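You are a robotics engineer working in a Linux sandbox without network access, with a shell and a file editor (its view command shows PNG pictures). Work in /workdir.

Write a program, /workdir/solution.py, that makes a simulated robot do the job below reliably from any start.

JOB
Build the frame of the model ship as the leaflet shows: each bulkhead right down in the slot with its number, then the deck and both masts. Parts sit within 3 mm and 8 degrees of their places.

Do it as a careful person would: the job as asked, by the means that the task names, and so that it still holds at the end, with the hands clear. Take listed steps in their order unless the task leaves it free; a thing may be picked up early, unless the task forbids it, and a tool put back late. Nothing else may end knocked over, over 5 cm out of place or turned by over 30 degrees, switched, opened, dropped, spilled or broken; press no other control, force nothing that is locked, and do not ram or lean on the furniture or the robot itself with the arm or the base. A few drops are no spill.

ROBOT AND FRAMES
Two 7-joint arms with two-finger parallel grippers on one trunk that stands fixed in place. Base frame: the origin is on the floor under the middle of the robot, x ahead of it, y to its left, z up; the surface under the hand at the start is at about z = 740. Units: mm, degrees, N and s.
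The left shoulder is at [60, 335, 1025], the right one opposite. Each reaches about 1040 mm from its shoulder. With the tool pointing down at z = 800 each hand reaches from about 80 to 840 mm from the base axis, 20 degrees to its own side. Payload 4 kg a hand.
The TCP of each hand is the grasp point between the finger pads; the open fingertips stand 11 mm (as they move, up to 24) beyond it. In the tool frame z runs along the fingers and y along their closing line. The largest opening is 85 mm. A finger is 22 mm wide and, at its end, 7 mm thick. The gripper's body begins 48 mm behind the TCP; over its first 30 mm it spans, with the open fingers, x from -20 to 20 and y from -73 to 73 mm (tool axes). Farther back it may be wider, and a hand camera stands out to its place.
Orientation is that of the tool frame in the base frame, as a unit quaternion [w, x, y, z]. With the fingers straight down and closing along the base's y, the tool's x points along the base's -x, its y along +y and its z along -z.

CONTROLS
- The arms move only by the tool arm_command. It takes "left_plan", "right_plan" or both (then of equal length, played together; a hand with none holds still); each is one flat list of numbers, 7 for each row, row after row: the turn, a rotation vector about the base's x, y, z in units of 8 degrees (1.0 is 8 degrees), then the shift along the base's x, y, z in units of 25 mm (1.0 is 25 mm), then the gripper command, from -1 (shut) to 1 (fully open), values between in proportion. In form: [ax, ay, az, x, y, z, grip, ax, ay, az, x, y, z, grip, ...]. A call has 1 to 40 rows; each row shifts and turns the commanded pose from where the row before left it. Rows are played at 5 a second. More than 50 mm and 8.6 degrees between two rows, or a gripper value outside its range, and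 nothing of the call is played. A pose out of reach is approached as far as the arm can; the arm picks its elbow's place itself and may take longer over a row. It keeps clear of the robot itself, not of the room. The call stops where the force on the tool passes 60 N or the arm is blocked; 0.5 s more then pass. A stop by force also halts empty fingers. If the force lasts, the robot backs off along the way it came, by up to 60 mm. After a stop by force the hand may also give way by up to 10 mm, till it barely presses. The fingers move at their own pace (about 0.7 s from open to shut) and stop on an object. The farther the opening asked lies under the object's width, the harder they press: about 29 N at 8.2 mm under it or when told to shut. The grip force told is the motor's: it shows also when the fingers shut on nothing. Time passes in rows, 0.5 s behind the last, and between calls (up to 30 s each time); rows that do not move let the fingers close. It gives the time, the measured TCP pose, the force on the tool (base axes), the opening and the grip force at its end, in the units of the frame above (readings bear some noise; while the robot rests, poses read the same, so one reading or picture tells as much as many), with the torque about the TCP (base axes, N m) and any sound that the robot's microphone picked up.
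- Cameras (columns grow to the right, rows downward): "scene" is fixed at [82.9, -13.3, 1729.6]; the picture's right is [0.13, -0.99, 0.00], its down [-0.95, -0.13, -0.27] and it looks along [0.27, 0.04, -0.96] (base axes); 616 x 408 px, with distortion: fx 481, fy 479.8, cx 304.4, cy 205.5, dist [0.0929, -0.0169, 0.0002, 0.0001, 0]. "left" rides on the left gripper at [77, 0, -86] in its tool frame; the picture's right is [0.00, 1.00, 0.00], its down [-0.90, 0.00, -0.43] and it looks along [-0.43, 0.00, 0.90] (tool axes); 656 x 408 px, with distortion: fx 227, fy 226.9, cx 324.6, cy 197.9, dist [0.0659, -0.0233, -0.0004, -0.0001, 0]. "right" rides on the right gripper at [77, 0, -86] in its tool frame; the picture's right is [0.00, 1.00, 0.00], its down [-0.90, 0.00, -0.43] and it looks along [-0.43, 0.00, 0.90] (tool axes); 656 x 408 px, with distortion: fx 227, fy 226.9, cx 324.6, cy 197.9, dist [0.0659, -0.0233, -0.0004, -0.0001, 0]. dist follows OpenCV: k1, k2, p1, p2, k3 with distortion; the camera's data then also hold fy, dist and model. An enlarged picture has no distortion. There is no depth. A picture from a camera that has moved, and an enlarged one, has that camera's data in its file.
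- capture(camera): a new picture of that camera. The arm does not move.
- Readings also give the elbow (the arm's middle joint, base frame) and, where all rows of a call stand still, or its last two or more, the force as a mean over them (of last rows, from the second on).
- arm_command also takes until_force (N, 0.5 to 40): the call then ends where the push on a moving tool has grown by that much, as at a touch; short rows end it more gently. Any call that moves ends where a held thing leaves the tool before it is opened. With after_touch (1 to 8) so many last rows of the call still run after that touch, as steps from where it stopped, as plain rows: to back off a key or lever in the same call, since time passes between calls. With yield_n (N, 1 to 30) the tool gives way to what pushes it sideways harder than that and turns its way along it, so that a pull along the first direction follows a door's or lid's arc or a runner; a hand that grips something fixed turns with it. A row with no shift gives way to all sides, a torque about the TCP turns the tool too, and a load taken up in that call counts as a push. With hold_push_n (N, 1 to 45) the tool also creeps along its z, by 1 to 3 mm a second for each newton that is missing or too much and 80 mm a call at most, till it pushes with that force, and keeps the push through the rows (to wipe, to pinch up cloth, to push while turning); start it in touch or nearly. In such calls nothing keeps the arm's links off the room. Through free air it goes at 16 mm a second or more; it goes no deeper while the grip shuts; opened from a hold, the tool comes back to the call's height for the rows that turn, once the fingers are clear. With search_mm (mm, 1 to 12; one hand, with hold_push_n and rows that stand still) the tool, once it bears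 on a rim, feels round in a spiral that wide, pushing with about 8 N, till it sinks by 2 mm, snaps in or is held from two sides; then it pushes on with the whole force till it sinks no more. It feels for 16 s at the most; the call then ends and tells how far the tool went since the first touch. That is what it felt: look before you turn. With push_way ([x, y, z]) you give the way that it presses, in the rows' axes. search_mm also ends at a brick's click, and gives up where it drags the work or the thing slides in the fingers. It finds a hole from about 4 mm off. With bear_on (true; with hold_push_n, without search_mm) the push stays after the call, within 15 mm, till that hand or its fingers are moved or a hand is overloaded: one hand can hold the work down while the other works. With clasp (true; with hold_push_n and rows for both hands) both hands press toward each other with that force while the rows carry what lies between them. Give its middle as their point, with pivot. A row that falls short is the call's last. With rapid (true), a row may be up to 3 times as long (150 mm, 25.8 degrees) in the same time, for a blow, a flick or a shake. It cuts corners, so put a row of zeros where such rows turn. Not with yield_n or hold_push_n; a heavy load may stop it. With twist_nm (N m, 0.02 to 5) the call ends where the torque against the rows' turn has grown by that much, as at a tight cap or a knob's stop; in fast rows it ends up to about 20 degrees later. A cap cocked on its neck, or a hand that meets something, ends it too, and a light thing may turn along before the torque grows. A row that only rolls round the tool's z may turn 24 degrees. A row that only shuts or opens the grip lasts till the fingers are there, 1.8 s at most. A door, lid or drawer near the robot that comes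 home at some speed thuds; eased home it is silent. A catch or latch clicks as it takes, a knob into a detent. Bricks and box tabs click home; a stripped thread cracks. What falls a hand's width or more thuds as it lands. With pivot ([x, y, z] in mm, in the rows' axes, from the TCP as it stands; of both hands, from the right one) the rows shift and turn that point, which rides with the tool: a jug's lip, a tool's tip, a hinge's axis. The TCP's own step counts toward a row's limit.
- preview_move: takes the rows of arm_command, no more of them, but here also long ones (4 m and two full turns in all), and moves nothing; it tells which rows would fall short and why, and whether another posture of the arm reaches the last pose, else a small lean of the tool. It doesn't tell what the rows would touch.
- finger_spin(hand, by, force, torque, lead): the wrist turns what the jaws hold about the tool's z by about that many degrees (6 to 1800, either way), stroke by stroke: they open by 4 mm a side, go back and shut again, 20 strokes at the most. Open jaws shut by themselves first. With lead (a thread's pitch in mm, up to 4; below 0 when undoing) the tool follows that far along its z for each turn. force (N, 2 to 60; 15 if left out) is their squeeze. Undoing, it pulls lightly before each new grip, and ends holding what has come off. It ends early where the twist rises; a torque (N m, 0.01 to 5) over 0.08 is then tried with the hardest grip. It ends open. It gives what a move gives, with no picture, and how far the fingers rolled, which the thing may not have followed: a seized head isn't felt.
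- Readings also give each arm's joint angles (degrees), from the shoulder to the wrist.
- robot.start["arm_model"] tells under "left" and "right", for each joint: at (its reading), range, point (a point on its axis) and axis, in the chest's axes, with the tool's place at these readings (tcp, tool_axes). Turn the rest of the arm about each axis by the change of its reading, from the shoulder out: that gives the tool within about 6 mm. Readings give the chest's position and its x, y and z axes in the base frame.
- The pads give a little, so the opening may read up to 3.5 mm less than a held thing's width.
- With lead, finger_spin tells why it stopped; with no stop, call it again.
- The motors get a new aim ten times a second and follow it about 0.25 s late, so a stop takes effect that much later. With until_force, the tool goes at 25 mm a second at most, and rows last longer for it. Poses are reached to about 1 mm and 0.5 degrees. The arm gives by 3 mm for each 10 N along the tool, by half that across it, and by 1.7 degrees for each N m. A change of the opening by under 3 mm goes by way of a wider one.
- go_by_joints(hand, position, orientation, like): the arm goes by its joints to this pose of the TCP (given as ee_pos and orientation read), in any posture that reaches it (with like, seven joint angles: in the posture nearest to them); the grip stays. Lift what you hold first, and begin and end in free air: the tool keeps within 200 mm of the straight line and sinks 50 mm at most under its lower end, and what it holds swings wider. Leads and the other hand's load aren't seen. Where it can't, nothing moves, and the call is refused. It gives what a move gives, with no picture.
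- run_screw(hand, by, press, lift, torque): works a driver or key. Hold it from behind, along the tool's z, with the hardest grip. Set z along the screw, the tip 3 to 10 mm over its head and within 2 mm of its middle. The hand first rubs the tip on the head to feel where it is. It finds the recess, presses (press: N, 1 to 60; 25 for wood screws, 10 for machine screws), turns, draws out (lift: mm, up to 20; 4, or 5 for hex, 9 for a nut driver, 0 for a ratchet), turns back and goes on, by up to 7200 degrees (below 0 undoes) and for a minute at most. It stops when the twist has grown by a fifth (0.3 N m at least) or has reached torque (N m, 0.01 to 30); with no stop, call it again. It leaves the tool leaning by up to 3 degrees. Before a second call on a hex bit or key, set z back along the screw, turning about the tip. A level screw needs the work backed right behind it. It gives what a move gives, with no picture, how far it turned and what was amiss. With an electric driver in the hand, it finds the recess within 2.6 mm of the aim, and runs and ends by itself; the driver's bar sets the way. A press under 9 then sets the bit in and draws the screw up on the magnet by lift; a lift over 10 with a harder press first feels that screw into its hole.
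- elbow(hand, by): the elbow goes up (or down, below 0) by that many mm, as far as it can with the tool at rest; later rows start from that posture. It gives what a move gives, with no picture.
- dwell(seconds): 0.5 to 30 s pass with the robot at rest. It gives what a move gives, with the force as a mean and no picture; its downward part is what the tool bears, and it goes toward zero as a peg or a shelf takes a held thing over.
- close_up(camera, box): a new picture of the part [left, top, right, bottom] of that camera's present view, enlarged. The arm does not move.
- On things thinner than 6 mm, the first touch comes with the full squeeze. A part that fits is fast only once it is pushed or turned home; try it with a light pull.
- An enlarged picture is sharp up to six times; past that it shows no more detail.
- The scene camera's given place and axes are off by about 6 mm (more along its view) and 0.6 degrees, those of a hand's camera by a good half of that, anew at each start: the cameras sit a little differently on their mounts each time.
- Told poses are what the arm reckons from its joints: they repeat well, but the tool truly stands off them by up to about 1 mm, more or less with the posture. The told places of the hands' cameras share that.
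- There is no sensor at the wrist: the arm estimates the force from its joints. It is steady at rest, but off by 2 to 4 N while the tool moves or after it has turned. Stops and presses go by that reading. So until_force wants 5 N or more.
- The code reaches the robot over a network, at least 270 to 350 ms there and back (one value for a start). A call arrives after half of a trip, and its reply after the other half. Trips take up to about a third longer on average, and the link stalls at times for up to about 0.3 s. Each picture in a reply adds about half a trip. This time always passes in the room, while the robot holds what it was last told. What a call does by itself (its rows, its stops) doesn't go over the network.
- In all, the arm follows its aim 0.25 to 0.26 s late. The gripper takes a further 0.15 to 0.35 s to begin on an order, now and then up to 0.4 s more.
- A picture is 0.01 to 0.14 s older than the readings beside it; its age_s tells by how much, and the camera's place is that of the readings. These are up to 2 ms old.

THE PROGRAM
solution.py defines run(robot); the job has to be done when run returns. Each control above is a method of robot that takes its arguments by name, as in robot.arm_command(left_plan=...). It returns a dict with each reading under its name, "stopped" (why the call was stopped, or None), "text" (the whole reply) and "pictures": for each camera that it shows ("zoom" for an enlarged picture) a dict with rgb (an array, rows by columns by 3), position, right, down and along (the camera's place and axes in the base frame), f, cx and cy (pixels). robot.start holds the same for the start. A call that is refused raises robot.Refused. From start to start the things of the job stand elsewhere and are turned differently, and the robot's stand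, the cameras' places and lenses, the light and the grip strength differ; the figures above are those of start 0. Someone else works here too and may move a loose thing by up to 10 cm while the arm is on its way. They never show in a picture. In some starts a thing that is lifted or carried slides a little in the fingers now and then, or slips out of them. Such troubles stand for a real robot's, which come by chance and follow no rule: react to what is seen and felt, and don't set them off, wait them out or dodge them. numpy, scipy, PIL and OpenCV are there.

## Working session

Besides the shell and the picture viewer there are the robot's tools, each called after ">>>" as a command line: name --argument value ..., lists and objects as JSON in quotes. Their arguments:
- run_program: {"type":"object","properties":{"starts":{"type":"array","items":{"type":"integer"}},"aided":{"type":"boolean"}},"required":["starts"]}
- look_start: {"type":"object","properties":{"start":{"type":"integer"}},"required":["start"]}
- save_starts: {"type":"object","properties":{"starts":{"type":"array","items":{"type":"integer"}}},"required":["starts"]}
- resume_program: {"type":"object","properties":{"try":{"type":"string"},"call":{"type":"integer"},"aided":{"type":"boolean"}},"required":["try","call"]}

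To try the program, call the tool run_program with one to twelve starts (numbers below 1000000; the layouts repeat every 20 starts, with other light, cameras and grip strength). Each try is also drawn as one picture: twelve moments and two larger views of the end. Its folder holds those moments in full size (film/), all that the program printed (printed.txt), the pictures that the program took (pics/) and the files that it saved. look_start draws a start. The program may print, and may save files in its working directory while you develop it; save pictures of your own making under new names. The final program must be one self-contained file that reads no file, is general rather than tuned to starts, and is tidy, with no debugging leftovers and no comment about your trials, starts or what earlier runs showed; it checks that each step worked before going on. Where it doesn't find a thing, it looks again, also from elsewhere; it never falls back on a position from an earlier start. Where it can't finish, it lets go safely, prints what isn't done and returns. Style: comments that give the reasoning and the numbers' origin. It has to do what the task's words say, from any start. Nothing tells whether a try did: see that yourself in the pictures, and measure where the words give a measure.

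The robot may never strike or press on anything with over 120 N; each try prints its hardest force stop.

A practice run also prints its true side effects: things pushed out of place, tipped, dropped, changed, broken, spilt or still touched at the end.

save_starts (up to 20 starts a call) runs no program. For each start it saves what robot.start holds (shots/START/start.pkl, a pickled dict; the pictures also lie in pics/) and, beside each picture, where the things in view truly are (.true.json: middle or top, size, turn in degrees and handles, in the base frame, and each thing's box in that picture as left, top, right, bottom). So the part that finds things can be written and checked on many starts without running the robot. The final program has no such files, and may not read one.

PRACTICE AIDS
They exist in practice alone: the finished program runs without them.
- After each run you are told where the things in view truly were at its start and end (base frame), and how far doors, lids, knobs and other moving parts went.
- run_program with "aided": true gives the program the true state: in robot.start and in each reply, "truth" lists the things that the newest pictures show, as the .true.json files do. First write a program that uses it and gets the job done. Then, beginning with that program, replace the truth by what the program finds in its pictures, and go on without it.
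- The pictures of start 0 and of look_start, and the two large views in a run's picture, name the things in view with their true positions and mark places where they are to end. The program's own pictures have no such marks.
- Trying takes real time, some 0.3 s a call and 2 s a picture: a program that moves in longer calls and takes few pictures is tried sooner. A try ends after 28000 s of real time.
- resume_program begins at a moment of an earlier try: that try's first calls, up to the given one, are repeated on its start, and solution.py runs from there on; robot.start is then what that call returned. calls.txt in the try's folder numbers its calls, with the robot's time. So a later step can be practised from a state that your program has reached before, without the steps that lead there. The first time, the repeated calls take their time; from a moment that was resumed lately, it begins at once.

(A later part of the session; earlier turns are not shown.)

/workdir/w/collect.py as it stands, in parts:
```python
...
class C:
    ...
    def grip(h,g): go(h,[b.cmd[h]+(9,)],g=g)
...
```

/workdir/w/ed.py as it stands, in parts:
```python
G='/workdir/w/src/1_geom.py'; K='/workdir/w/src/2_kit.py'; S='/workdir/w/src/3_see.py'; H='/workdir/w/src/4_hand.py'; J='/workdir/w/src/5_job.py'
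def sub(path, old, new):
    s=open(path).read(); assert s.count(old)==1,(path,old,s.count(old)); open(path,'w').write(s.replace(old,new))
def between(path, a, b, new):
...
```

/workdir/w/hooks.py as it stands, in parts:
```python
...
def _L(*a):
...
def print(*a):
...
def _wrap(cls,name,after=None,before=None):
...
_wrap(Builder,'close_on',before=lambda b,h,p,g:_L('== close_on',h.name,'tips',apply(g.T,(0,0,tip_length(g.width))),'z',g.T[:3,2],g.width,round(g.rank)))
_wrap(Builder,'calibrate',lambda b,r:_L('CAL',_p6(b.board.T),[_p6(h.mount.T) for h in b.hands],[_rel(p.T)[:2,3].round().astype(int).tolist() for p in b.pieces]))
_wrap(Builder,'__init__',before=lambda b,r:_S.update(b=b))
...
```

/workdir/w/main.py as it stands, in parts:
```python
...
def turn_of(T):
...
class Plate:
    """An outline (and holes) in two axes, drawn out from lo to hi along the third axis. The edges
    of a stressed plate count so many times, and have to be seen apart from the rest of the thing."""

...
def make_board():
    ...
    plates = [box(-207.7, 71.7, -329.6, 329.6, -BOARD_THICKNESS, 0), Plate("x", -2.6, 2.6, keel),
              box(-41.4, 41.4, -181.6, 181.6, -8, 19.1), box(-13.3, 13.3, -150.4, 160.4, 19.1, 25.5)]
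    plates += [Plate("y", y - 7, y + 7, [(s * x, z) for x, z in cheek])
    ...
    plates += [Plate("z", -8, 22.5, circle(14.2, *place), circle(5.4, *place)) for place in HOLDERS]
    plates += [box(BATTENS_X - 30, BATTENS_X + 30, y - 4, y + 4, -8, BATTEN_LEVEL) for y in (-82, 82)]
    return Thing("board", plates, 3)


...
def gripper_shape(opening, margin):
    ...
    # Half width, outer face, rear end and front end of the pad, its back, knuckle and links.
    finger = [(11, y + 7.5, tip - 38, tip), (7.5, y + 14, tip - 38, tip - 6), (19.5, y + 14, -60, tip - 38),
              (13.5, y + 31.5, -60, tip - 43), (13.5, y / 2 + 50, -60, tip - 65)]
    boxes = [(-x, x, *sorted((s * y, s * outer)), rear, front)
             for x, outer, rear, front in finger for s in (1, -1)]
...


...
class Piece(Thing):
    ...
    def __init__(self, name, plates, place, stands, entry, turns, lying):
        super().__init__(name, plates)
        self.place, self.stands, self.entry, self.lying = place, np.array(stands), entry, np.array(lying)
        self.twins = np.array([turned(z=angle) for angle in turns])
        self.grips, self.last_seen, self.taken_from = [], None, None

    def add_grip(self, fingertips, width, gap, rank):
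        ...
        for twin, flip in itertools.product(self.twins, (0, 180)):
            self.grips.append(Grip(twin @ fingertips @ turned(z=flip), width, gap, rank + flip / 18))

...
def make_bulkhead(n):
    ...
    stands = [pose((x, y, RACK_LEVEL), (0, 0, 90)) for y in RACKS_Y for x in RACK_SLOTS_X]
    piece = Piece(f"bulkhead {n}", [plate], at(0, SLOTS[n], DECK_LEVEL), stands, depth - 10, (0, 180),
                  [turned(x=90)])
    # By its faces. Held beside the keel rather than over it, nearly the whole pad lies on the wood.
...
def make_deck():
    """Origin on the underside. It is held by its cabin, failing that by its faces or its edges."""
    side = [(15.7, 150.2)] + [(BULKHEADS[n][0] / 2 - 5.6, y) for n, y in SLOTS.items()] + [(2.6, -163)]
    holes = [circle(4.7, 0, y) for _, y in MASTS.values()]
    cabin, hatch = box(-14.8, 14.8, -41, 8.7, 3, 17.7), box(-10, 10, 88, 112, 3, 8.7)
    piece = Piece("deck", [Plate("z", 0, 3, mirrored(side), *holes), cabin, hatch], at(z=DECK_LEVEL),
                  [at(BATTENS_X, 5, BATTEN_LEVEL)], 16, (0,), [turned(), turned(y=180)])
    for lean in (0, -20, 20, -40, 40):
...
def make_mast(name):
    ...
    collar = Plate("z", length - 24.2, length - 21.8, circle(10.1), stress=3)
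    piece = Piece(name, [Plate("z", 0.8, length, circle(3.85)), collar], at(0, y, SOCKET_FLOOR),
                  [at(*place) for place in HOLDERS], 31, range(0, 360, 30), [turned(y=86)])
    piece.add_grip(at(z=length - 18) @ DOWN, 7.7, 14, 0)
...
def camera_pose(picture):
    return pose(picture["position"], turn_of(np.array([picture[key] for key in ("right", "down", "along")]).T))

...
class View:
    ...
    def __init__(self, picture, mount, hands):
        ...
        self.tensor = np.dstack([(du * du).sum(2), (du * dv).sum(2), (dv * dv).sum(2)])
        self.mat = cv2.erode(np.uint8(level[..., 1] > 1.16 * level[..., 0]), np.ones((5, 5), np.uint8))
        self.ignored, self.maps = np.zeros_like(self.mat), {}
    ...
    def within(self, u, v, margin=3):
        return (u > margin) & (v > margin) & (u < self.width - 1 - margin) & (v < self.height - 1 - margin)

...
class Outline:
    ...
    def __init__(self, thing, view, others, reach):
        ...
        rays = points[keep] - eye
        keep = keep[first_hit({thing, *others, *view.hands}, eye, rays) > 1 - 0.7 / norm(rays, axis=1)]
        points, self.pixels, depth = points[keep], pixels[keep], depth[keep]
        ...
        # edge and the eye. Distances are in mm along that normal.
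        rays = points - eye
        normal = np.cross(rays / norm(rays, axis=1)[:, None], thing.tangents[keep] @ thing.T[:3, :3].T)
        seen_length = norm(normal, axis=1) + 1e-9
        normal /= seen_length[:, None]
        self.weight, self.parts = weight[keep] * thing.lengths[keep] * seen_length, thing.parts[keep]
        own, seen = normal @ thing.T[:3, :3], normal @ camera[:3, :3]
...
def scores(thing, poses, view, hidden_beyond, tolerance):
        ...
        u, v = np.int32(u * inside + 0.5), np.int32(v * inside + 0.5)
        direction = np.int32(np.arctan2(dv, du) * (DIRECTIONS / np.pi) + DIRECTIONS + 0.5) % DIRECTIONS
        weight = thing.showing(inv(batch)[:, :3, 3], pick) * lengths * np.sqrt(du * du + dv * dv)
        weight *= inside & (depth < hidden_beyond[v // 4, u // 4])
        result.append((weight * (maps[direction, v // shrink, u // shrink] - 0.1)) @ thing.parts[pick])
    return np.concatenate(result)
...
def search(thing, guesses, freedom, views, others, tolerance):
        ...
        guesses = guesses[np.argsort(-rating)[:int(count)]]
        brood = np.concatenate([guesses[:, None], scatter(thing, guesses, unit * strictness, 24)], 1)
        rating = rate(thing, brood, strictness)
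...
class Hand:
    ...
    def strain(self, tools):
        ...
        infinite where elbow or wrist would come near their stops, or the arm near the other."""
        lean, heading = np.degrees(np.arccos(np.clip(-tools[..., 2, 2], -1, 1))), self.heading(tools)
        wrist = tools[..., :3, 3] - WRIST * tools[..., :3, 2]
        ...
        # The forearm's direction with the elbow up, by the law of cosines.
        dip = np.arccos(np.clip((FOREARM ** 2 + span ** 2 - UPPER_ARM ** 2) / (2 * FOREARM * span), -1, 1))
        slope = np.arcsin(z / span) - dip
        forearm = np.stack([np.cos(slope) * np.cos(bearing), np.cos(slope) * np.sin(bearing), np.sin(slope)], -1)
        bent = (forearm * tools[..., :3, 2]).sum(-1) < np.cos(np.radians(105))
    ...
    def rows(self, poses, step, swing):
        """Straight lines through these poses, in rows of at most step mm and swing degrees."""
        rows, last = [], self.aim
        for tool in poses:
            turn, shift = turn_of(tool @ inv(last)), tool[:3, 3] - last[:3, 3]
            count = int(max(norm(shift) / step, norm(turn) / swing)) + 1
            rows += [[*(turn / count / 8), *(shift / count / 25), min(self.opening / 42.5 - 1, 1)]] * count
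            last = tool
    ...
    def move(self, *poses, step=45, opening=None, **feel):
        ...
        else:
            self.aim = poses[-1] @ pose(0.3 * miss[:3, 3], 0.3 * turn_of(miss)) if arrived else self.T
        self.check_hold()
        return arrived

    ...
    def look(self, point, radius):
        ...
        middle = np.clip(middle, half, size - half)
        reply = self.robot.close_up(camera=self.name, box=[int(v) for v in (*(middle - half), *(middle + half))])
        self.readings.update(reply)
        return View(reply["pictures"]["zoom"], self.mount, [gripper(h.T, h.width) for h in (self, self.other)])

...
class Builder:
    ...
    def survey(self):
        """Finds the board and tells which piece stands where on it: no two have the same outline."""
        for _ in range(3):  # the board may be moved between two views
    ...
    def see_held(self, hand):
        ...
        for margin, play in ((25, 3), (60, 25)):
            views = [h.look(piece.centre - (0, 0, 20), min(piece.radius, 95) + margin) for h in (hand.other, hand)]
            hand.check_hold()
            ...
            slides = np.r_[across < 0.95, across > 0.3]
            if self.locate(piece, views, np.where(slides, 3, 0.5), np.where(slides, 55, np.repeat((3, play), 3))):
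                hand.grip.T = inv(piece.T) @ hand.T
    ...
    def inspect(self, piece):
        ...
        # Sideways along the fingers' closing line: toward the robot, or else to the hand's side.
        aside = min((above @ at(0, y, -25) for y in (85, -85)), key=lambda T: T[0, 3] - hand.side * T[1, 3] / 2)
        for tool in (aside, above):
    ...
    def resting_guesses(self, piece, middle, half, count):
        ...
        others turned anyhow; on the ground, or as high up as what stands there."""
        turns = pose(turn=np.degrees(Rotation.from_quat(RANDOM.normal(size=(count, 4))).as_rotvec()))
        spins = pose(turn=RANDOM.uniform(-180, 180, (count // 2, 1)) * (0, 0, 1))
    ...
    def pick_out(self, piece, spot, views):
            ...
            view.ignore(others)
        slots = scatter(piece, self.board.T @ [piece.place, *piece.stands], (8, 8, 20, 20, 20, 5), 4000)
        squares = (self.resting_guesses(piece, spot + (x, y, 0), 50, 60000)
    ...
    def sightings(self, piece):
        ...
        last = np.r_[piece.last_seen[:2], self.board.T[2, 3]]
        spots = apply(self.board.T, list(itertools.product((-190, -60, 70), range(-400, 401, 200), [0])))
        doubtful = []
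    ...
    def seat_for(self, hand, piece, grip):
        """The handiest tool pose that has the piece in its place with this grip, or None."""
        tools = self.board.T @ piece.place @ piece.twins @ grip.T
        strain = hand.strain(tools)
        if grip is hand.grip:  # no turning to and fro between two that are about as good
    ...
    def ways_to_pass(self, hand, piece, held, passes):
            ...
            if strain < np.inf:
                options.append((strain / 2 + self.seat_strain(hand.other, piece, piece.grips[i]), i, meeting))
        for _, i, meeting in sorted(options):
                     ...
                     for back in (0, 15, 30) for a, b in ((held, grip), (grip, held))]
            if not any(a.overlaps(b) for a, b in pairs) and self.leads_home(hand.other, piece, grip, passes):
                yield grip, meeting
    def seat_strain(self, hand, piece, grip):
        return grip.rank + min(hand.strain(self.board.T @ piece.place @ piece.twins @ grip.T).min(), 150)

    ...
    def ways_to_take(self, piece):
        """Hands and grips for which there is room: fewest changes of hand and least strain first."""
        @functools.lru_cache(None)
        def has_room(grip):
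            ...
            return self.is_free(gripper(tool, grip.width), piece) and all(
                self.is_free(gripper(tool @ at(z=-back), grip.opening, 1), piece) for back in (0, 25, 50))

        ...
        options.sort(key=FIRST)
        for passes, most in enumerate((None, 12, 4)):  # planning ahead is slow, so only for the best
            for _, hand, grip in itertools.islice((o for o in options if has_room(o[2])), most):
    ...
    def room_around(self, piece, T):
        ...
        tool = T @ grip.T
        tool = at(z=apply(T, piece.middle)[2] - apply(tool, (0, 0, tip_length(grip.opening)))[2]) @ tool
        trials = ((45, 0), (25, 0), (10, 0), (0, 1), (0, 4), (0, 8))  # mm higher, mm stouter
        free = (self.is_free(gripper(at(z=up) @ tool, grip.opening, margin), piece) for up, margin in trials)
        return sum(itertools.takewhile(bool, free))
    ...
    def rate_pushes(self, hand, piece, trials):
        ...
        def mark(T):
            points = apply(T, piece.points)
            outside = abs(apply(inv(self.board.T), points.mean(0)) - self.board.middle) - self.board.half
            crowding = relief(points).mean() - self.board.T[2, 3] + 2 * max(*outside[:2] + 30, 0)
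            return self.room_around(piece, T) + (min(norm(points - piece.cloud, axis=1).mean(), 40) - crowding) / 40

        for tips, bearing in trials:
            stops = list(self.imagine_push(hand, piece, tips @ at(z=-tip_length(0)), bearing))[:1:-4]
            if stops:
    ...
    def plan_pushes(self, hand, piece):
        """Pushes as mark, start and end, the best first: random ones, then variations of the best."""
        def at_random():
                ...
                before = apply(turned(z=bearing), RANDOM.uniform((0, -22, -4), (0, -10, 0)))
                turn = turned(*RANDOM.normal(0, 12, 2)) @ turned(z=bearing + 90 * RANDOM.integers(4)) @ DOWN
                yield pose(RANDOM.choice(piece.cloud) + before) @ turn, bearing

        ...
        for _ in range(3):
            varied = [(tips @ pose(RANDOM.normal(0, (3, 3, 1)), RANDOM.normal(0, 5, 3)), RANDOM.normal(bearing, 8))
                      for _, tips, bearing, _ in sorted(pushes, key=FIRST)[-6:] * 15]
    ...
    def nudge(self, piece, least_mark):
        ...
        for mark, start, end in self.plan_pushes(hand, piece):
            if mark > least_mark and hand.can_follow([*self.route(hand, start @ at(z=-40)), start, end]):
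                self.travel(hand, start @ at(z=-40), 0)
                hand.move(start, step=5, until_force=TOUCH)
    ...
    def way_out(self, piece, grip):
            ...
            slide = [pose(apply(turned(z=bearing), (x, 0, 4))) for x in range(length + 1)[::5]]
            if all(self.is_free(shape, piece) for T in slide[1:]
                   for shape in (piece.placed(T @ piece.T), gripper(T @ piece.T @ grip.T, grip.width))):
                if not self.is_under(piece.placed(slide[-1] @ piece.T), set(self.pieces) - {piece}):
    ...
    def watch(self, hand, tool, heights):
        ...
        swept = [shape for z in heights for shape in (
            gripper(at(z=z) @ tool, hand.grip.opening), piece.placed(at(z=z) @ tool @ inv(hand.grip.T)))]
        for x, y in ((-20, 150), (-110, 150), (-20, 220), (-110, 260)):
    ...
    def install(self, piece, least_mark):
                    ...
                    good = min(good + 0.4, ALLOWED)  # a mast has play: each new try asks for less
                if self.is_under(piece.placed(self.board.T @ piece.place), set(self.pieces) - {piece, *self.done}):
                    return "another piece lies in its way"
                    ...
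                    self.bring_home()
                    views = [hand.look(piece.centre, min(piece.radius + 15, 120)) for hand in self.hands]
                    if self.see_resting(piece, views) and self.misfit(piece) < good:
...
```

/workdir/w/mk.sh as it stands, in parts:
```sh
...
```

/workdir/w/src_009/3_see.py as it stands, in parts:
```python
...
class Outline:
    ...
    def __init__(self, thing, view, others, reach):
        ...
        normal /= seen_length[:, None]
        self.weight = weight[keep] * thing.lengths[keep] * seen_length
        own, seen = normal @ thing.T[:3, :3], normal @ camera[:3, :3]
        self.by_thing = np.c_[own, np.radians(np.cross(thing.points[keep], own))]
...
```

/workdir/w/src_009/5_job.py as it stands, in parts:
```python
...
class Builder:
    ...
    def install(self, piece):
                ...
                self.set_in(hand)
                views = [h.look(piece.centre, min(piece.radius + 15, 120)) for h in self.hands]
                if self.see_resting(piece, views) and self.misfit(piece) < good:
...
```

```bash
cd /workdir/w; cp main.py bak/main_pre_wrap.py; python3 - <<'E'
from ed import *
def brk(f,a,b,n): sub(f,a+' '+b,a+'\n'+' '*n+b)
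sub(G,'''    of a stressed plate count so many times, and have to be seen apart from the rest of the thing."""''','''    of a stressed plate count so many times, and have to be seen in their own right."""''')
brk(K,"-8, 19.1),","box(-13.3",14)
brk(K,"-8, BATTEN_LEVEL)","for y in (-82, 82)]",15)
sub(K,"""tip - 6), (19.5, y + 14, -60, tip - 38),
              (13.5, y + 31.5, -60, tip - 43), (13.5""","""tip - 6),
              (19.5, y + 14, -60, tip - 38), (13.5, y + 31.5, -60, tip - 43),
              (13.5""")
sub(K,"        self.place, self.stands, self.entry, self.lying = place, np.array(stands), entry, np.array(lying)\n","        self.place, self.entry = place, entry\n        self.stands, self.lying = np.array(stands), np.array(lying)\n")
sub(K,"            self.grips.append(Grip(twin @ fingertips @ turned(z=flip), width, gap, rank + flip / 18))","            tips = twin @ fingertips @ turned(z=flip)\n            self.grips.append(Grip(tips, width, gap, rank + flip / 18))")
sub(K,"stands, depth - 10, (0, 180),\n                  [turned(x=90)])","stands,\n                  entry=depth - 10, turns=(0, 180), lying=[turned(x=90)])")
sub(K,"    side = [(15.7, 150.2)] + [(BULKHEADS[n][0] / 2 - 5.6, y) for n, y in SLOTS.items()] + [(2.6, -163)]","    inside_horns = [(BULKHEADS[n][0] / 2 - 5.6, y) for n, y in SLOTS.items()]\n    side = [(15.7, 150.2), *inside_horns, (2.6, -163)]")
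sub(K,'''    piece = Piece("deck", [Plate("z", 0, 3, mirrored(side), *holes), cabin, hatch], at(z=DECK_LEVEL),
                  [at(BATTENS_X, 5, BATTEN_LEVEL)], 16, (0,), [turned(), turned(y=180)])''','''    plates = [Plate("z", 0, 3, mirrored(side), *holes), cabin, hatch]
    piece = Piece("deck", plates, at(z=DECK_LEVEL), [at(BATTENS_X, 5, BATTEN_LEVEL)],
                  entry=16, turns=(0,), lying=[turned(), turned(y=180)])''')
sub(K,'''    piece = Piece(name, [Plate("z", 0.8, length, circle(3.85)), collar], at(0, y, SOCKET_FLOOR),
                  [at(*place) for place in HOLDERS], 31, range(0, 360, 30), [turned(y=86)])''','''    shaft = Plate("z", 0.8, length, circle(3.85))
    piece = Piece(name, [shaft, collar], at(0, y, SOCKET_FLOOR), [at(*place) for place in HOLDERS],
                  entry=31, turns=range(0, 360, 30), lying=[turned(y=86)])''')
sub(S,'''    return pose(picture["position"], turn_of(np.array([picture[key] for key in ("right", "down", "along")]).T))''','''    axes = np.array([picture[key] for key in ("right", "down", "along")])
    return pose(picture["position"], turn_of(axes.T))''')
sub(S,"        self.mat = cv2.erode(np.uint8(level[..., 1] > 1.16 * level[..., 0]), np.ones((5, 5), np.uint8))","        green = level[..., 1] > 1.16 * level[..., 0]  # the cutting mat; all wood is more red\n        self.mat = cv2.erode(np.uint8(green), np.ones((5, 5), np.uint8))")
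sub(S,"        return (u > margin) & (v > margin) & (u < self.width - 1 - margin) & (v < self.height - 1 - margin)","        right, bottom = self.width - 1 - margin, self.height - 1 - margin\n        return (u > margin) & (v > margin) & (u < right) & (v < bottom)")
sub(S,"        keep = keep[first_hit({thing, *others, *view.hands}, eye, rays) > 1 - 0.7 / norm(rays, axis=1)]","        buried = (1 - first_hit({thing, *others, *view.hands}, eye, rays)) * norm(rays, axis=1)\n        keep = keep[buried < 0.7]")
sub(S,"        normal = np.cross(rays / norm(rays, axis=1)[:, None], thing.tangents[keep] @ thing.T[:3, :3].T)","        normal = np.cross(rays / norm(rays, axis=1)[:, None], tangents)")
sub(S,"        rays = points - eye\n","        rays, tangents = points - eye, thing.tangents[keep] @ thing.T[:3, :3].T\n")
sub(S,"        self.weight, self.parts = weight[keep] * thing.lengths[keep] * seen_length, thing.parts[keep]","        self.weight = weight[keep] * thing.lengths[keep] * seen_length\n        self.parts = thing.parts[keep]")
sub(S,"        direction = np.int32(np.arctan2(dv, du) * (DIRECTIONS / np.pi) + DIRECTIONS + 0.5) % DIRECTIONS","        direction = np.int32((np.arctan2(dv, du) / np.pi + 1) * DIRECTIONS + 0.5) % DIRECTIONS")
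sub(S,"        result.append((weight * (maps[direction, v // shrink, u // shrink] - 0.1)) @ thing.parts[pick])","        match = maps[direction, v // shrink, u // shrink] - 0.1\n        result.append((weight * match) @ thing.parts[pick])")
sub(S,"        brood = np.concatenate([guesses[:, None], scatter(thing, guesses, unit * strictness, 24)], 1)","        brood = np.hstack([guesses[:, None], scatter(thing, guesses, unit * strictness, 24)])")
sub(H,"        lean, heading = np.degrees(np.arccos(np.clip(-tools[..., 2, 2], -1, 1))), self.heading(tools)","        lean = np.degrees(np.arccos(np.clip(-tools[..., 2, 2], -1, 1)))\n        heading = self.heading(tools)")
sub(H,"""        dip = np.arccos(np.clip((FOREARM ** 2 + span ** 2 - UPPER_ARM ** 2) / (2 * FOREARM * span), -1, 1))
        slope = np.arcsin(z / span) - dip""","""        cosine = (FOREARM ** 2 + span ** 2 - UPPER_ARM ** 2) / (2 * FOREARM * span)
        slope = np.arcsin(z / span) - np.arccos(np.clip(cosine, -1, 1))""")
brk(H,"np.cos(slope) * np.sin(bearing),","np.sin(slope)], -1)",28)
sub(H,"        rows, last = [], self.aim\n","        rows, last, grip = [], self.aim, min(self.opening / 42.5 - 1, 1)\n")
sub(H,"*(shift / count / 25), min(self.opening / 42.5 - 1, 1)]]","*(shift / count / 25), grip]]")
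sub(H,"""        else:
            self.aim = poses[-1] @ pose(0.3 * miss[:3, 3], 0.3 * turn_of(miss)) if arrived else self.T
""","""        elif arrived:
            self.aim = poses[-1] @ pose(0.3 * miss[:3, 3], 0.3 * turn_of(miss))
        else:
            self.aim = self.T
""")
sub(H,"        reply = self.robot.close_up(camera=self.name, box=[int(v) for v in (*(middle - half), *(middle + half))])","        corners = [int(v) for v in (*(middle - half), *(middle + half))]\n        reply = self.robot.close_up(camera=self.name, box=corners)")
sub(H,'''        return View(reply["pictures"]["zoom"], self.mount, [gripper(h.T, h.width) for h in (self, self.other)])''','''        hands = [gripper(hand.T, hand.width) for hand in (self, self.other)]
        return View(reply["pictures"]["zoom"], self.mount, hands)''')
sub(J,"tells which piece stands where on it: no two have the same outline.","tells which piece stands where: no two have the same outline.")
sub(J,"            views = [h.look(piece.centre - (0, 0, 20), min(piece.radius, 95) + margin) for h in (hand.other, hand)]","            radius = min(piece.radius, 95) + margin\n            views = [h.look(piece.centre - (0, 0, 20), radius) for h in (hand.other, hand)]")
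sub(J,"            if self.locate(piece, views, np.where(slides, 3, 0.5), np.where(slides, 55, np.repeat((3, play), 3))):","            spread = np.where(slides, 55, np.repeat((3, play), 3))\n            if self.locate(piece, views, np.where(slides, 3, 0.5), spread):")
brk(J,"for y in (85, -85)),","key=lambda T: T[0, 3]",20)
sub(J,"        turns = pose(turn=np.degrees(Rotation.from_quat(RANDOM.normal(size=(count, 4))).as_rotvec()))","        anyhow = Rotation.from_quat(RANDOM.normal(size=(count, 4)))\n        turns = pose(turn=np.degrees(anyhow.as_rotvec()))")
sub(J,"        slots = scatter(piece, self.board.T @ [piece.place, *piece.stands], (8, 8, 20, 20, 20, 5), 4000)","        seats = self.board.T @ [piece.place, *piece.stands]\n        slots = scatter(piece, seats, (8, 8, 20, 20, 20, 5), 4000)")
sub(J,"        spots = apply(self.board.T, list(itertools.product((-190, -60, 70), range(-400, 401, 200), [0])))","        grid = [(x, y, 0) for x in (-190, -60, 70) for y in range(-400, 401, 200)]\n        spots = apply(self.board.T, grid)")
sub(J,"                options.append((strain / 2 + self.seat_strain(hand.other, piece, piece.grips[i]), i, meeting))","                later = self.seat_strain(hand.other, piece, piece.grips[i])\n                options.append((strain / 2 + later, i, meeting))")
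sub(J,"            if not any(a.overlaps(b) for a, b in pairs) and self.leads_home(","            clash = any(a.overlaps(b) for a, b in pairs)\n            if not clash and self.leads_home(")
sub(J,"        return grip.rank + min(hand.strain(self.board.T @ piece.place @ piece.twins @ grip.T).min(), 150)","        tools = self.board.T @ piece.place @ piece.twins @ grip.T\n        return grip.rank + min(hand.strain(tools).min(), 150)")
sub(J,"Hands and grips for which there is room: fewest changes of hand and least strain first.","Hands and grips that have room: fewest changes of hand and least strain first.")
brk(J,"grip.opening, 1), piece)","for back in (0, 25, 50))",16)
sub(J,"        for passes, most in enumerate((None, 12, 4)):  # planning ahead is slow, so only for the best","        # Planning ahead is slow, so changes of hand are only tried for the best few.\n        for passes, most in enumerate((None, 12, 4)):")
sub(J,"        tool = at(z=apply(T, piece.middle)[2] - apply(tool, (0, 0, tip_length(grip.opening)))[2]) @ tool","        tips = apply(tool, (0, 0, tip_length(grip.opening)))\n        tool = at(z=apply(T, piece.middle)[2] - tips[2]) @ tool")
brk(J,"grip.opening, margin), piece)","for up, margin in trials)",16)
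sub(J,"            outside = abs(apply(inv(self.board.T), points.mean(0)) - self.board.middle) - self.board.half","            on_board = apply(inv(self.board.T), points.mean(0))\n            outside = abs(on_board - self.board.middle) - self.board.half")
sub(J,"            return self.room_around(piece, T) + (min(norm(points - piece.cloud, axis=1).mean(), 40) - crowding) / 40","            moved = norm(points - piece.cloud, axis=1).mean()\n            return self.room_around(piece, T) + (min(moved, 40) - crowding) / 40")
sub(J,"            stops = list(self.imagine_push(hand, piece, tips @ at(z=-tip_length(0)), bearing))[:1:-4]","            start = tips @ at(z=-tip_length(0))\n            stops = list(self.imagine_push(hand, piece, start, bearing))[:1:-4]")
sub(J,"Pushes as mark, start and end, the best first: random ones, then variations of the best.","Pushes as mark, start and end, the best first: found at random, then varied.")
sub(J,"""                turn = turned(*RANDOM.normal(0, 12, 2)) @ turned(z=bearing + 90 * RANDOM.integers(4)) @ DOWN
""","""                lean = turned(*RANDOM.normal(0, 12, 2))
                turn = lean @ turned(z=bearing + 90 * RANDOM.integers(4)) @ DOWN
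""")
brk(J,"RANDOM.normal(0, 5, 3)),","RANDOM.normal(bearing, 8))",23)
sub(J,"""            if mark > least_mark and hand.can_follow([*self.route(hand, start @ at(z=-40)), start, end]):
                self.travel(hand, start @ at(z=-40), 0)""","""            above = start @ at(z=-40)
            if mark > least_mark and hand.can_follow([*self.route(hand, above), start, end]):
                self.travel(hand, above, 0)""")
sub(J,"""            if all(self.is_free(shape, piece) for T in slide[1:]
                   for shape in (piece.placed(T @ piece.T), gripper(T @ piece.T @ grip.T, grip.width))):""","""            shapes = (shape for T in slide[1:] for shape in (
                piece.placed(T @ piece.T), gripper(T @ piece.T @ grip.T, grip.width)))
            if all(self.is_free(shape, piece) for shape in shapes):""")
brk(J,"hand.grip.opening),","piece.placed(at(z=z) @ tool @ inv",12)
sub(J,"                if self.is_under(piece.placed(self.board.T @ piece.place), set(self.pieces) - {piece, *self.done}):","                loose = set(self.pieces) - {piece, *self.done}\n                if self.is_under(piece.placed(self.board.T @ piece.place), loose):")
sub(J,"views = [hand.look(piece.centre, min(piece.radius + 15, 120)) for hand in self.hands]","views = [h.look(piece.centre, min(piece.radius + 15, 120)) for h in self.hands]")
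E
cd ..; w/mk.sh final; awk 'length>100 {print NR": "$0}' solution.py; python3 - <<'E'
import ast,re,collections
s=open('/workdir/solution.py').read(); t=ast.parse(s)
loads=collections.Counter()
for n in ast.walk(t):
    if isinstance(n,ast.Name) and isinstance(n.ctx,ast.Load): loads[n.id]+=1
    if isinstance(n,ast.Attribute) and isinstance(n.ctx,ast.Load): loads[n.attr]+=1
for n in ast.walk(t):
    nm=n.name if isinstance(n,(ast.FunctionDef,ast.ClassDef)) else n.id if isinstance(n,ast.Name) and isinstance(n.ctx,ast.Store) else n.attr if isinstance(n,ast.Attribute) and isinstance(n.ctx,ast.Store) else (n.asname or n.name) if isinstance(n,ast.alias) else None
    if nm and not loads[nm] and nm[0]!='_': print('unused',nm,n.lineno)
    if isinstance(n,ast.FunctionDef):
        L={x.id for x in ast.walk(n) if isinstance(x,ast.Name) and isinstance(x.ctx,ast.Load)}
        S={x.id for x in ast.walk(n) if isinstance(x,ast.Name) and isinstance(x.ctx,ast.Store)}|{a.arg for a in n.args.args}
        if S-L-{'_','self'}: print(n.name,S-L-{'_','self'})
E
```

```text
1561 solution.py
1397:             ways = itertools.chain(*(self.ways_to_pass(hand, piece, hand.grip, passes) for passes in (0, 1)))
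unused run 1553
```

```bash
cd /workdir/w; python3 - <<'E'
from ed import *
sub(J,"            ways = itertools.chain(*(self.ways_to_pass(hand, piece, hand.grip, passes) for passes in (0, 1)))","            ways = (way for passes in (0, 1)\n                    for way in self.ways_to_pass(hand, piece, hand.grip, passes))")
E
cat > shift.py <<'E'


# ===================== DEV: make the program's belief wrong, as if things had been moved =====================
_rs=np.random.default_rng()
def _shift(tag,p):
    def f(b,*a,**k):
        if _rs.random()>p: return
        a_=_rs.uniform(0,6.28); r=_rs.uniform(20,100); D=at(r*np.cos(a_)*.6,r*np.sin(a_))
        if tag!='set_in' and tag!='calibrate' and a[0] is b.deck:
            b.deck.T=D@b.deck.T; _L('SHIFT deck',tag,D[:2,3]); return
        before=b.board.T; b.board.T=D@before@turned(z=_rs.uniform(-8,8)); b.ride_along(before); _L('SHIFT board',tag,D[:2,3])
    return f
for _n,_p in (('take',.13),('set_in',.13),('inspect',.08),('calibrate',.4)): _wrap(Builder,_n,before=_shift(_n,_p))
E
cd ..; w/mk.sh w/shift.py
```

```text
1652 solution.py
```

>>> run_program --starts '[1,4,7,12]' --aided true

```text
start 1: the program ran to its end; ended at 58 s after 34 calls; force stops 0; side effects: none; picture: runs/019_start1/film.png
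truly, at the start (base frame, mm): bulkhead middle [435.0, 268.0, 796.0], turned 0.0 degrees; bulkhead middle [539.0, -268.0, 794.0], turned 0.0 degrees; bulkhead middle [383.0, -268.0, 793.0], turned 0.0 degrees; bulkhead middle [487.0, 268.0, 792.0], turned 0.0 degrees; bulkhead middle [487.0, -268.0, 793.0], turned 0.0 degrees; bulkhead middle [383.0, 268.0, 793.0], turned 0.0 degrees; bulkhead middle [539.0, 268.0, 794.0], turned 0.0 degrees; bulkhead middle [435.0, -268.0, 796.0], turned 0.0 degrees; deck middle [353.0, -1.0, 768.0], turned -90.0 degrees; tall mast middle [315.0, 215.0, 819.0], turned -90.0 degrees; short mast middle [315.0, -215.0, 805.0], turned -90.0 degrees; keel middle [493.0, 0.0, 798.0], turned -90.0 degrees; ship project board middle [425.0, 0.0, 770.0], turned -90.0 degrees; ship leaflet middle [711.0, -77.0, 873.0], turned -89.0 degrees; red tape gun middle [669.0, -556.0, 769.0], turned 10.0 degrees
truly, at the end (base frame, mm): bulkhead middle [435.0, 268.0, 796.0], turned 0.0 degrees; bulkhead middle [539.0, -268.0, 794.0], turned 0.0 degrees; bulkhead middle [383.0, -268.0, 793.0], turned 0.0 degrees; bulkhead middle [487.0, 268.0, 792.0], turned 0.0 degrees; bulkhead middle [487.0, -268.0, 793.0], turned 0.0 degrees; bulkhead middle [383.0, 268.0, 793.0], turned 0.0 degrees; bulkhead middle [539.0, 268.0, 794.0], turned 0.0 degrees; bulkhead middle [435.0, -268.0, 796.0], turned 0.0 degrees; deck middle [353.0, -1.0, 768.0], turned -90.0 degrees; tall mast middle [315.0, 215.0, 819.0], turned -90.0 degrees; short mast middle [315.0, -215.0, 805.0], turned -90.0 degrees; red tape gun middle [669.0, -556.0, 769.0], turned 10.0 degrees; brown carton left wall middle [425.0, -745.0, 749.0], turned to 2.0 degrees (shut 90.0, open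 0.0); brown carton left bottom flap middle [335.0, -745.0, 749.0], turned to 0.0 degrees (shut 90.0, open 0.0); brown carton left top flap middle [515.0, -745.0, 749.0], turned to 0.0 degrees (shut 90.0, open 0.0)
truly, parts that move: brown carton left wall turns from 90 (shut) to 0 (open) degrees: 2 at the start, 2 to 2 on the way, 2 at the end; brown carton left bottom flap turns from 90 (shut) to 0 (open) degrees: 0 at the start, 0 to 0 on the way, 0 at the end; brown carton left top flap turns from 90 (shut) to 0 (open) degrees: 0 at the start, 0 to 0 on the way, 0 at the end
                                                                             ~~~~^^^^^
  File "solution.py", line 1581, in _rel
    b=_S['b']; return T if b.board.T is None else inv(b.board.T)@T
                                                  ~~~~~~~~~~~~~~^~
ValueError: matmul: Input operand 1 does not have enough dimensions (has 0, gufunc core with signature (n?,k),(k,m?)->(n?,m?) requires 1)

start 4: the program ran to its end; ended at 57 s after 34 calls; force stops 0; side effects: none; picture: runs/019_start4/film.png
truly, at the start (base frame, mm): bulkhead middle [435.0, 318.0, 796.0], turned 0.0 degrees; bulkhead middle [539.0, -218.0, 794.0], turned 0.0 degrees; bulkhead middle [383.0, -218.0, 793.0], turned 0.0 degrees; bulkhead middle [487.0, 318.0, 792.0], turned 0.0 degrees; bulkhead middle [487.0, -218.0, 793.0], turned 0.0 degrees; bulkhead middle [383.0, 318.0, 793.0], turned 0.0 degrees; bulkhead middle [539.0, 318.0, 794.0], turned 0.0 degrees; bulkhead middle [435.0, -218.0, 796.0], turned 0.0 degrees; deck middle [353.0, 49.0, 768.0], turned -90.0 degrees; tall mast middle [315.0, 265.0, 819.0], turned -90.0 degrees; short mast middle [315.0, -165.0, 805.0],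 turned -90.0 degrees; keel middle [493.0, 50.0, 798.0], turned -90.0 degrees; ship project board middle [425.0, 50.0, 770.0], turned -90.0 degrees; ship leaflet middle [723.0, 49.0, 873.0], turned -100.0 degrees; red tape gun middle [669.0, -506.0, 769.0], turned 10.0 degrees
truly, at the end (base frame, mm): bulkhead middle [435.0, 318.0, 796.0], turned 0.0 degrees; bulkhead middle [539.0, -218.0, 794.0], turned 0.0 degrees; bulkhead middle [383.0, -218.0, 793.0], turned 0.0 degrees; bulkhead middle [487.0, 318.0, 792.0], turned 0.0 degrees; bulkhead middle [487.0, -218.0, 793.0], turned 0.0 degrees; bulkhead middle [383.0, 318.0, 793.0], turned 0.0 degrees; bulkhead middle [539.0, 318.0, 794.0], turned 0.0 degrees; bulkhead middle [435.0, -218.0, 796.0], turned 0.0 degrees; deck middle [353.0, 49.0, 768.0], turned -90.0 degrees; tall mast middle [315.0, 265.0, 819.0], turned -90.0 degrees; short mast middle [315.0, -165.0, 805.0], turned -90.0 degrees; red tape gun middle [669.0, -506.0, 769.0], turned 10.0 degrees; brown carton left wall middle [425.0, -695.0, 749.0], turned to 2.0 degrees (shut 90.0, open 0.0); brown carton left bottom flap middle [335.0, -695.0, 749.0], turned to 0.0 degrees (shut 90.0, open 0.0); brown carton left top flap middle [515.0, -695.0, 749.0], turned to 0.0 degrees (shut 90.0, open 0.0); keel middle [493.0, 50.0, 798.0], turned -90.0 degrees
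truly, parts that move: brown carton left wall turns from 90 (shut) to 0 (open) degrees: 2 at the start, 2 to 2 on the way, 2 at the end; brown carton left bottom flap turns from 90 (shut) to 0 (open) degrees: 0 at the start, 0 to 0 on the way, 0 at the end; brown carton left top flap turns from 90 (shut) to 0 (open) degrees: 0 at the start, 0 to 0 on the way, 0 at the end
                                                                             ~~~~^^^^^
  File "solution.py", line 1581, in _rel
    b=_S['b']; return T if b.board.T is None else inv(b.board.T)@T
                                                  ~~~~~~~~~~~~~~^~
ValueError: matmul: Input operand 1 does not have enough dimensions (has 0, gufunc core with signature (n?,k),(k,m?)->(n?,m?) requires 1)

start 7: the program ran to its end; ended at 59 s after 34 calls; force stops 0; side effects: none; picture: runs/019_start7/film.png
truly, at the start (base frame, mm): bulkhead middle [385.0, 368.0, 796.0], turned 0.0 degrees; bulkhead middle [489.0, -168.0, 794.0], turned 0.0 degrees; bulkhead middle [333.0, -168.0, 793.0], turned 0.0 degrees; bulkhead middle [437.0, 368.0, 792.0], turned 0.0 degrees; bulkhead middle [437.0, -168.0, 793.0], turned 0.0 degrees; bulkhead middle [333.0, 368.0, 793.0], turned 0.0 degrees; bulkhead middle [489.0, 368.0, 794.0], turned 0.0 degrees; bulkhead middle [385.0, -168.0, 796.0], turned 0.0 degrees; deck middle [303.0, 99.0, 768.0], turned -90.0 degrees; tall mast middle [265.0, 315.0, 819.0], turned -90.0 degrees; short mast middle [265.0, -115.0, 805.0], turned -90.0 degrees; keel middle [443.0, 100.0, 798.0], turned -90.0 degrees; ship project board middle [375.0, 100.0, 770.0], turned -90.0 degrees; ship leaflet middle [650.0, 4.0, 873.0], turned -94.0 degrees
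truly, at the end (base frame, mm): bulkhead middle [385.0, 368.0, 796.0], turned 0.0 degrees; bulkhead middle [489.0, -168.0, 794.0], turned 0.0 degrees; bulkhead middle [333.0, -168.0, 793.0], turned 0.0 degrees; bulkhead middle [437.0, 368.0, 792.0], turned 0.0 degrees; bulkhead middle [437.0, -168.0, 793.0], turned 0.0 degrees; bulkhead middle [333.0, 368.0, 793.0], turned 0.0 degrees; bulkhead middle [489.0, 368.0, 794.0], turned 0.0 degrees; bulkhead middle [385.0, -168.0, 796.0], turned 0.0 degrees; deck middle [303.0, 99.0, 768.0], turned -90.0 degrees; tall mast middle [265.0, 315.0, 819.0], turned -90.0 degrees; short mast middle [265.0, -115.0, 805.0], turned -90.0 degrees; red tape gun middle [619.0, -456.0, 769.0], turned 10.0 degrees; ship leaflet middle [650.0, 4.0, 873.0], turned -94.0 degrees; brown carton left wall middle [375.0, -645.0, 749.0], turned to 2.0 degrees (shut 90.0, open 0.0); brown carton left top flap middle [465.0, -645.0, 749.0], turned to 0.0 degrees (shut 90.0, open 0.0); address label middle [610.0, -640.0, 815.0], turned -90.0 degrees
truly, parts that move: brown carton left top flap turns from 90 (shut) to 0 (open) degrees: 0 at the start, 0 to 0 on the way, 0 at the end; brown carton left wall turns from 90 (shut) to 0 (open) degrees: 2 at the start, 2 to 2 on the way, 2 at the end
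                                                                             ~~~~^^^^^
  File "solution.py", line 1581, in _rel
    b=_S['b']; return T if b.board.T is None else inv(b.board.T)@T
                                                  ~~~~~~~~~~~~~~^~
ValueError: matmul: Input operand 1 does not have enough dimensions (has 0, gufunc core with signature (n?,k),(k,m?)->(n?,m?) requires 1)

start 12: the program ran to its end; ended at 56 s after 34 calls; force stops 0; side effects: none; picture: runs/019_start12/film.png
truly, at the start (base frame, mm): bulkhead middle [485.0, 218.0, 796.0], turned 0.0 degrees; bulkhead middle [589.0, -318.0, 794.0], turned 0.0 degrees; bulkhead middle [433.0, -318.0, 793.0], turned 0.0 degrees; bulkhead middle [537.0, 218.0, 792.0], turned 0.0 degrees; bulkhead middle [537.0, -318.0, 793.0], turned 0.0 degrees; bulkhead middle [433.0, 218.0, 793.0], turned 0.0 degrees; bulkhead middle [589.0, 218.0, 794.0], turned 0.0 degrees; bulkhead middle [485.0, -318.0, 796.0], turned 0.0 degrees; deck middle [403.0, -51.0, 768.0], turned -90.0 degrees; tall mast middle [365.0, 165.0, 819.0], turned -90.0 degrees; short mast middle [365.0, -265.0, 805.0], turned -90.0 degrees; keel middle [543.0, -50.0, 798.0], turned -90.0 degrees; ship project board middle [475.0, -50.0, 770.0], turned -90.0 degrees; ship leaflet middle [777.0, -32.0, 873.0], turned -87.0 degrees
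truly, at the end (base frame, mm): bulkhead middle [485.0, 218.0, 796.0], turned 0.0 degrees; bulkhead middle [589.0, -318.0, 794.0], turned 0.0 degrees; bulkhead middle [433.0, -318.0, 793.0], turned 0.0 degrees; bulkhead middle [537.0, 218.0, 792.0], turned 0.0 degrees; bulkhead middle [537.0, -318.0, 793.0], turned 0.0 degrees; bulkhead middle [433.0, 218.0, 793.0], turned 0.0 degrees; bulkhead middle [589.0, 218.0, 794.0], turned 0.0 degrees; bulkhead middle [485.0, -318.0, 796.0], turned 0.0 degrees; deck middle [403.0, -51.0, 768.0], turned -90.0 degrees; tall mast middle [365.0, 165.0, 819.0], turned -90.0 degrees; short mast middle [365.0, -265.0, 805.0], turned -90.0 degrees; red tape gun middle [719.0, -606.0, 769.0], turned 10.0 degrees; brown carton left bottom flap middle [385.0, -795.0, 749.0], turned to 0.0 degrees (shut 90.0, open 0.0); brown carton left wall middle [475.0, -795.0, 749.0], turned to 2.0 degrees (shut 90.0, open 0.0); brown carton left top flap middle [565.0, -795.0, 749.0], turned to 0.0 degrees (shut 90.0, open 0.0)
truly, parts that move: brown carton left bottom flap turns from 90 (shut) to 0 (open) degrees: 0 at the start, 0 to 0 on the way, 0 at the end; brown carton left wall turns from 90 (shut) to 0 (open) degrees: 2 at the start, 2 to 2 on the way, 2 at the end; brown carton left top flap turns from 90 (shut) to 0 (open) degrees: 0 at the start, 0 to 0 on the way, 0 at the end
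                                                                             ~~~~^^^^^
  File "solution.py", line 1581, in _rel
    b=_S['b']; return T if b.board.T is None else inv(b.board.T)@T
                                                  ~~~~~~~~~~~~~~^~
ValueError: matmul: Input operand 1 does not have enough dimensions (has 0, gufunc core with signature (n?,k),(k,m?)->(n?,m?) requires 1)
```

```bash
cd /workdir; sed -i "s/_wrap(Builder,'calibrate',lambda b,r:_L('CAL'/_wrap(Builder,'survey',lambda b,r:_L('CAL'/" w/hooks.py; w/mk.sh w/shift.py
```

```text
1652 solution.py
```

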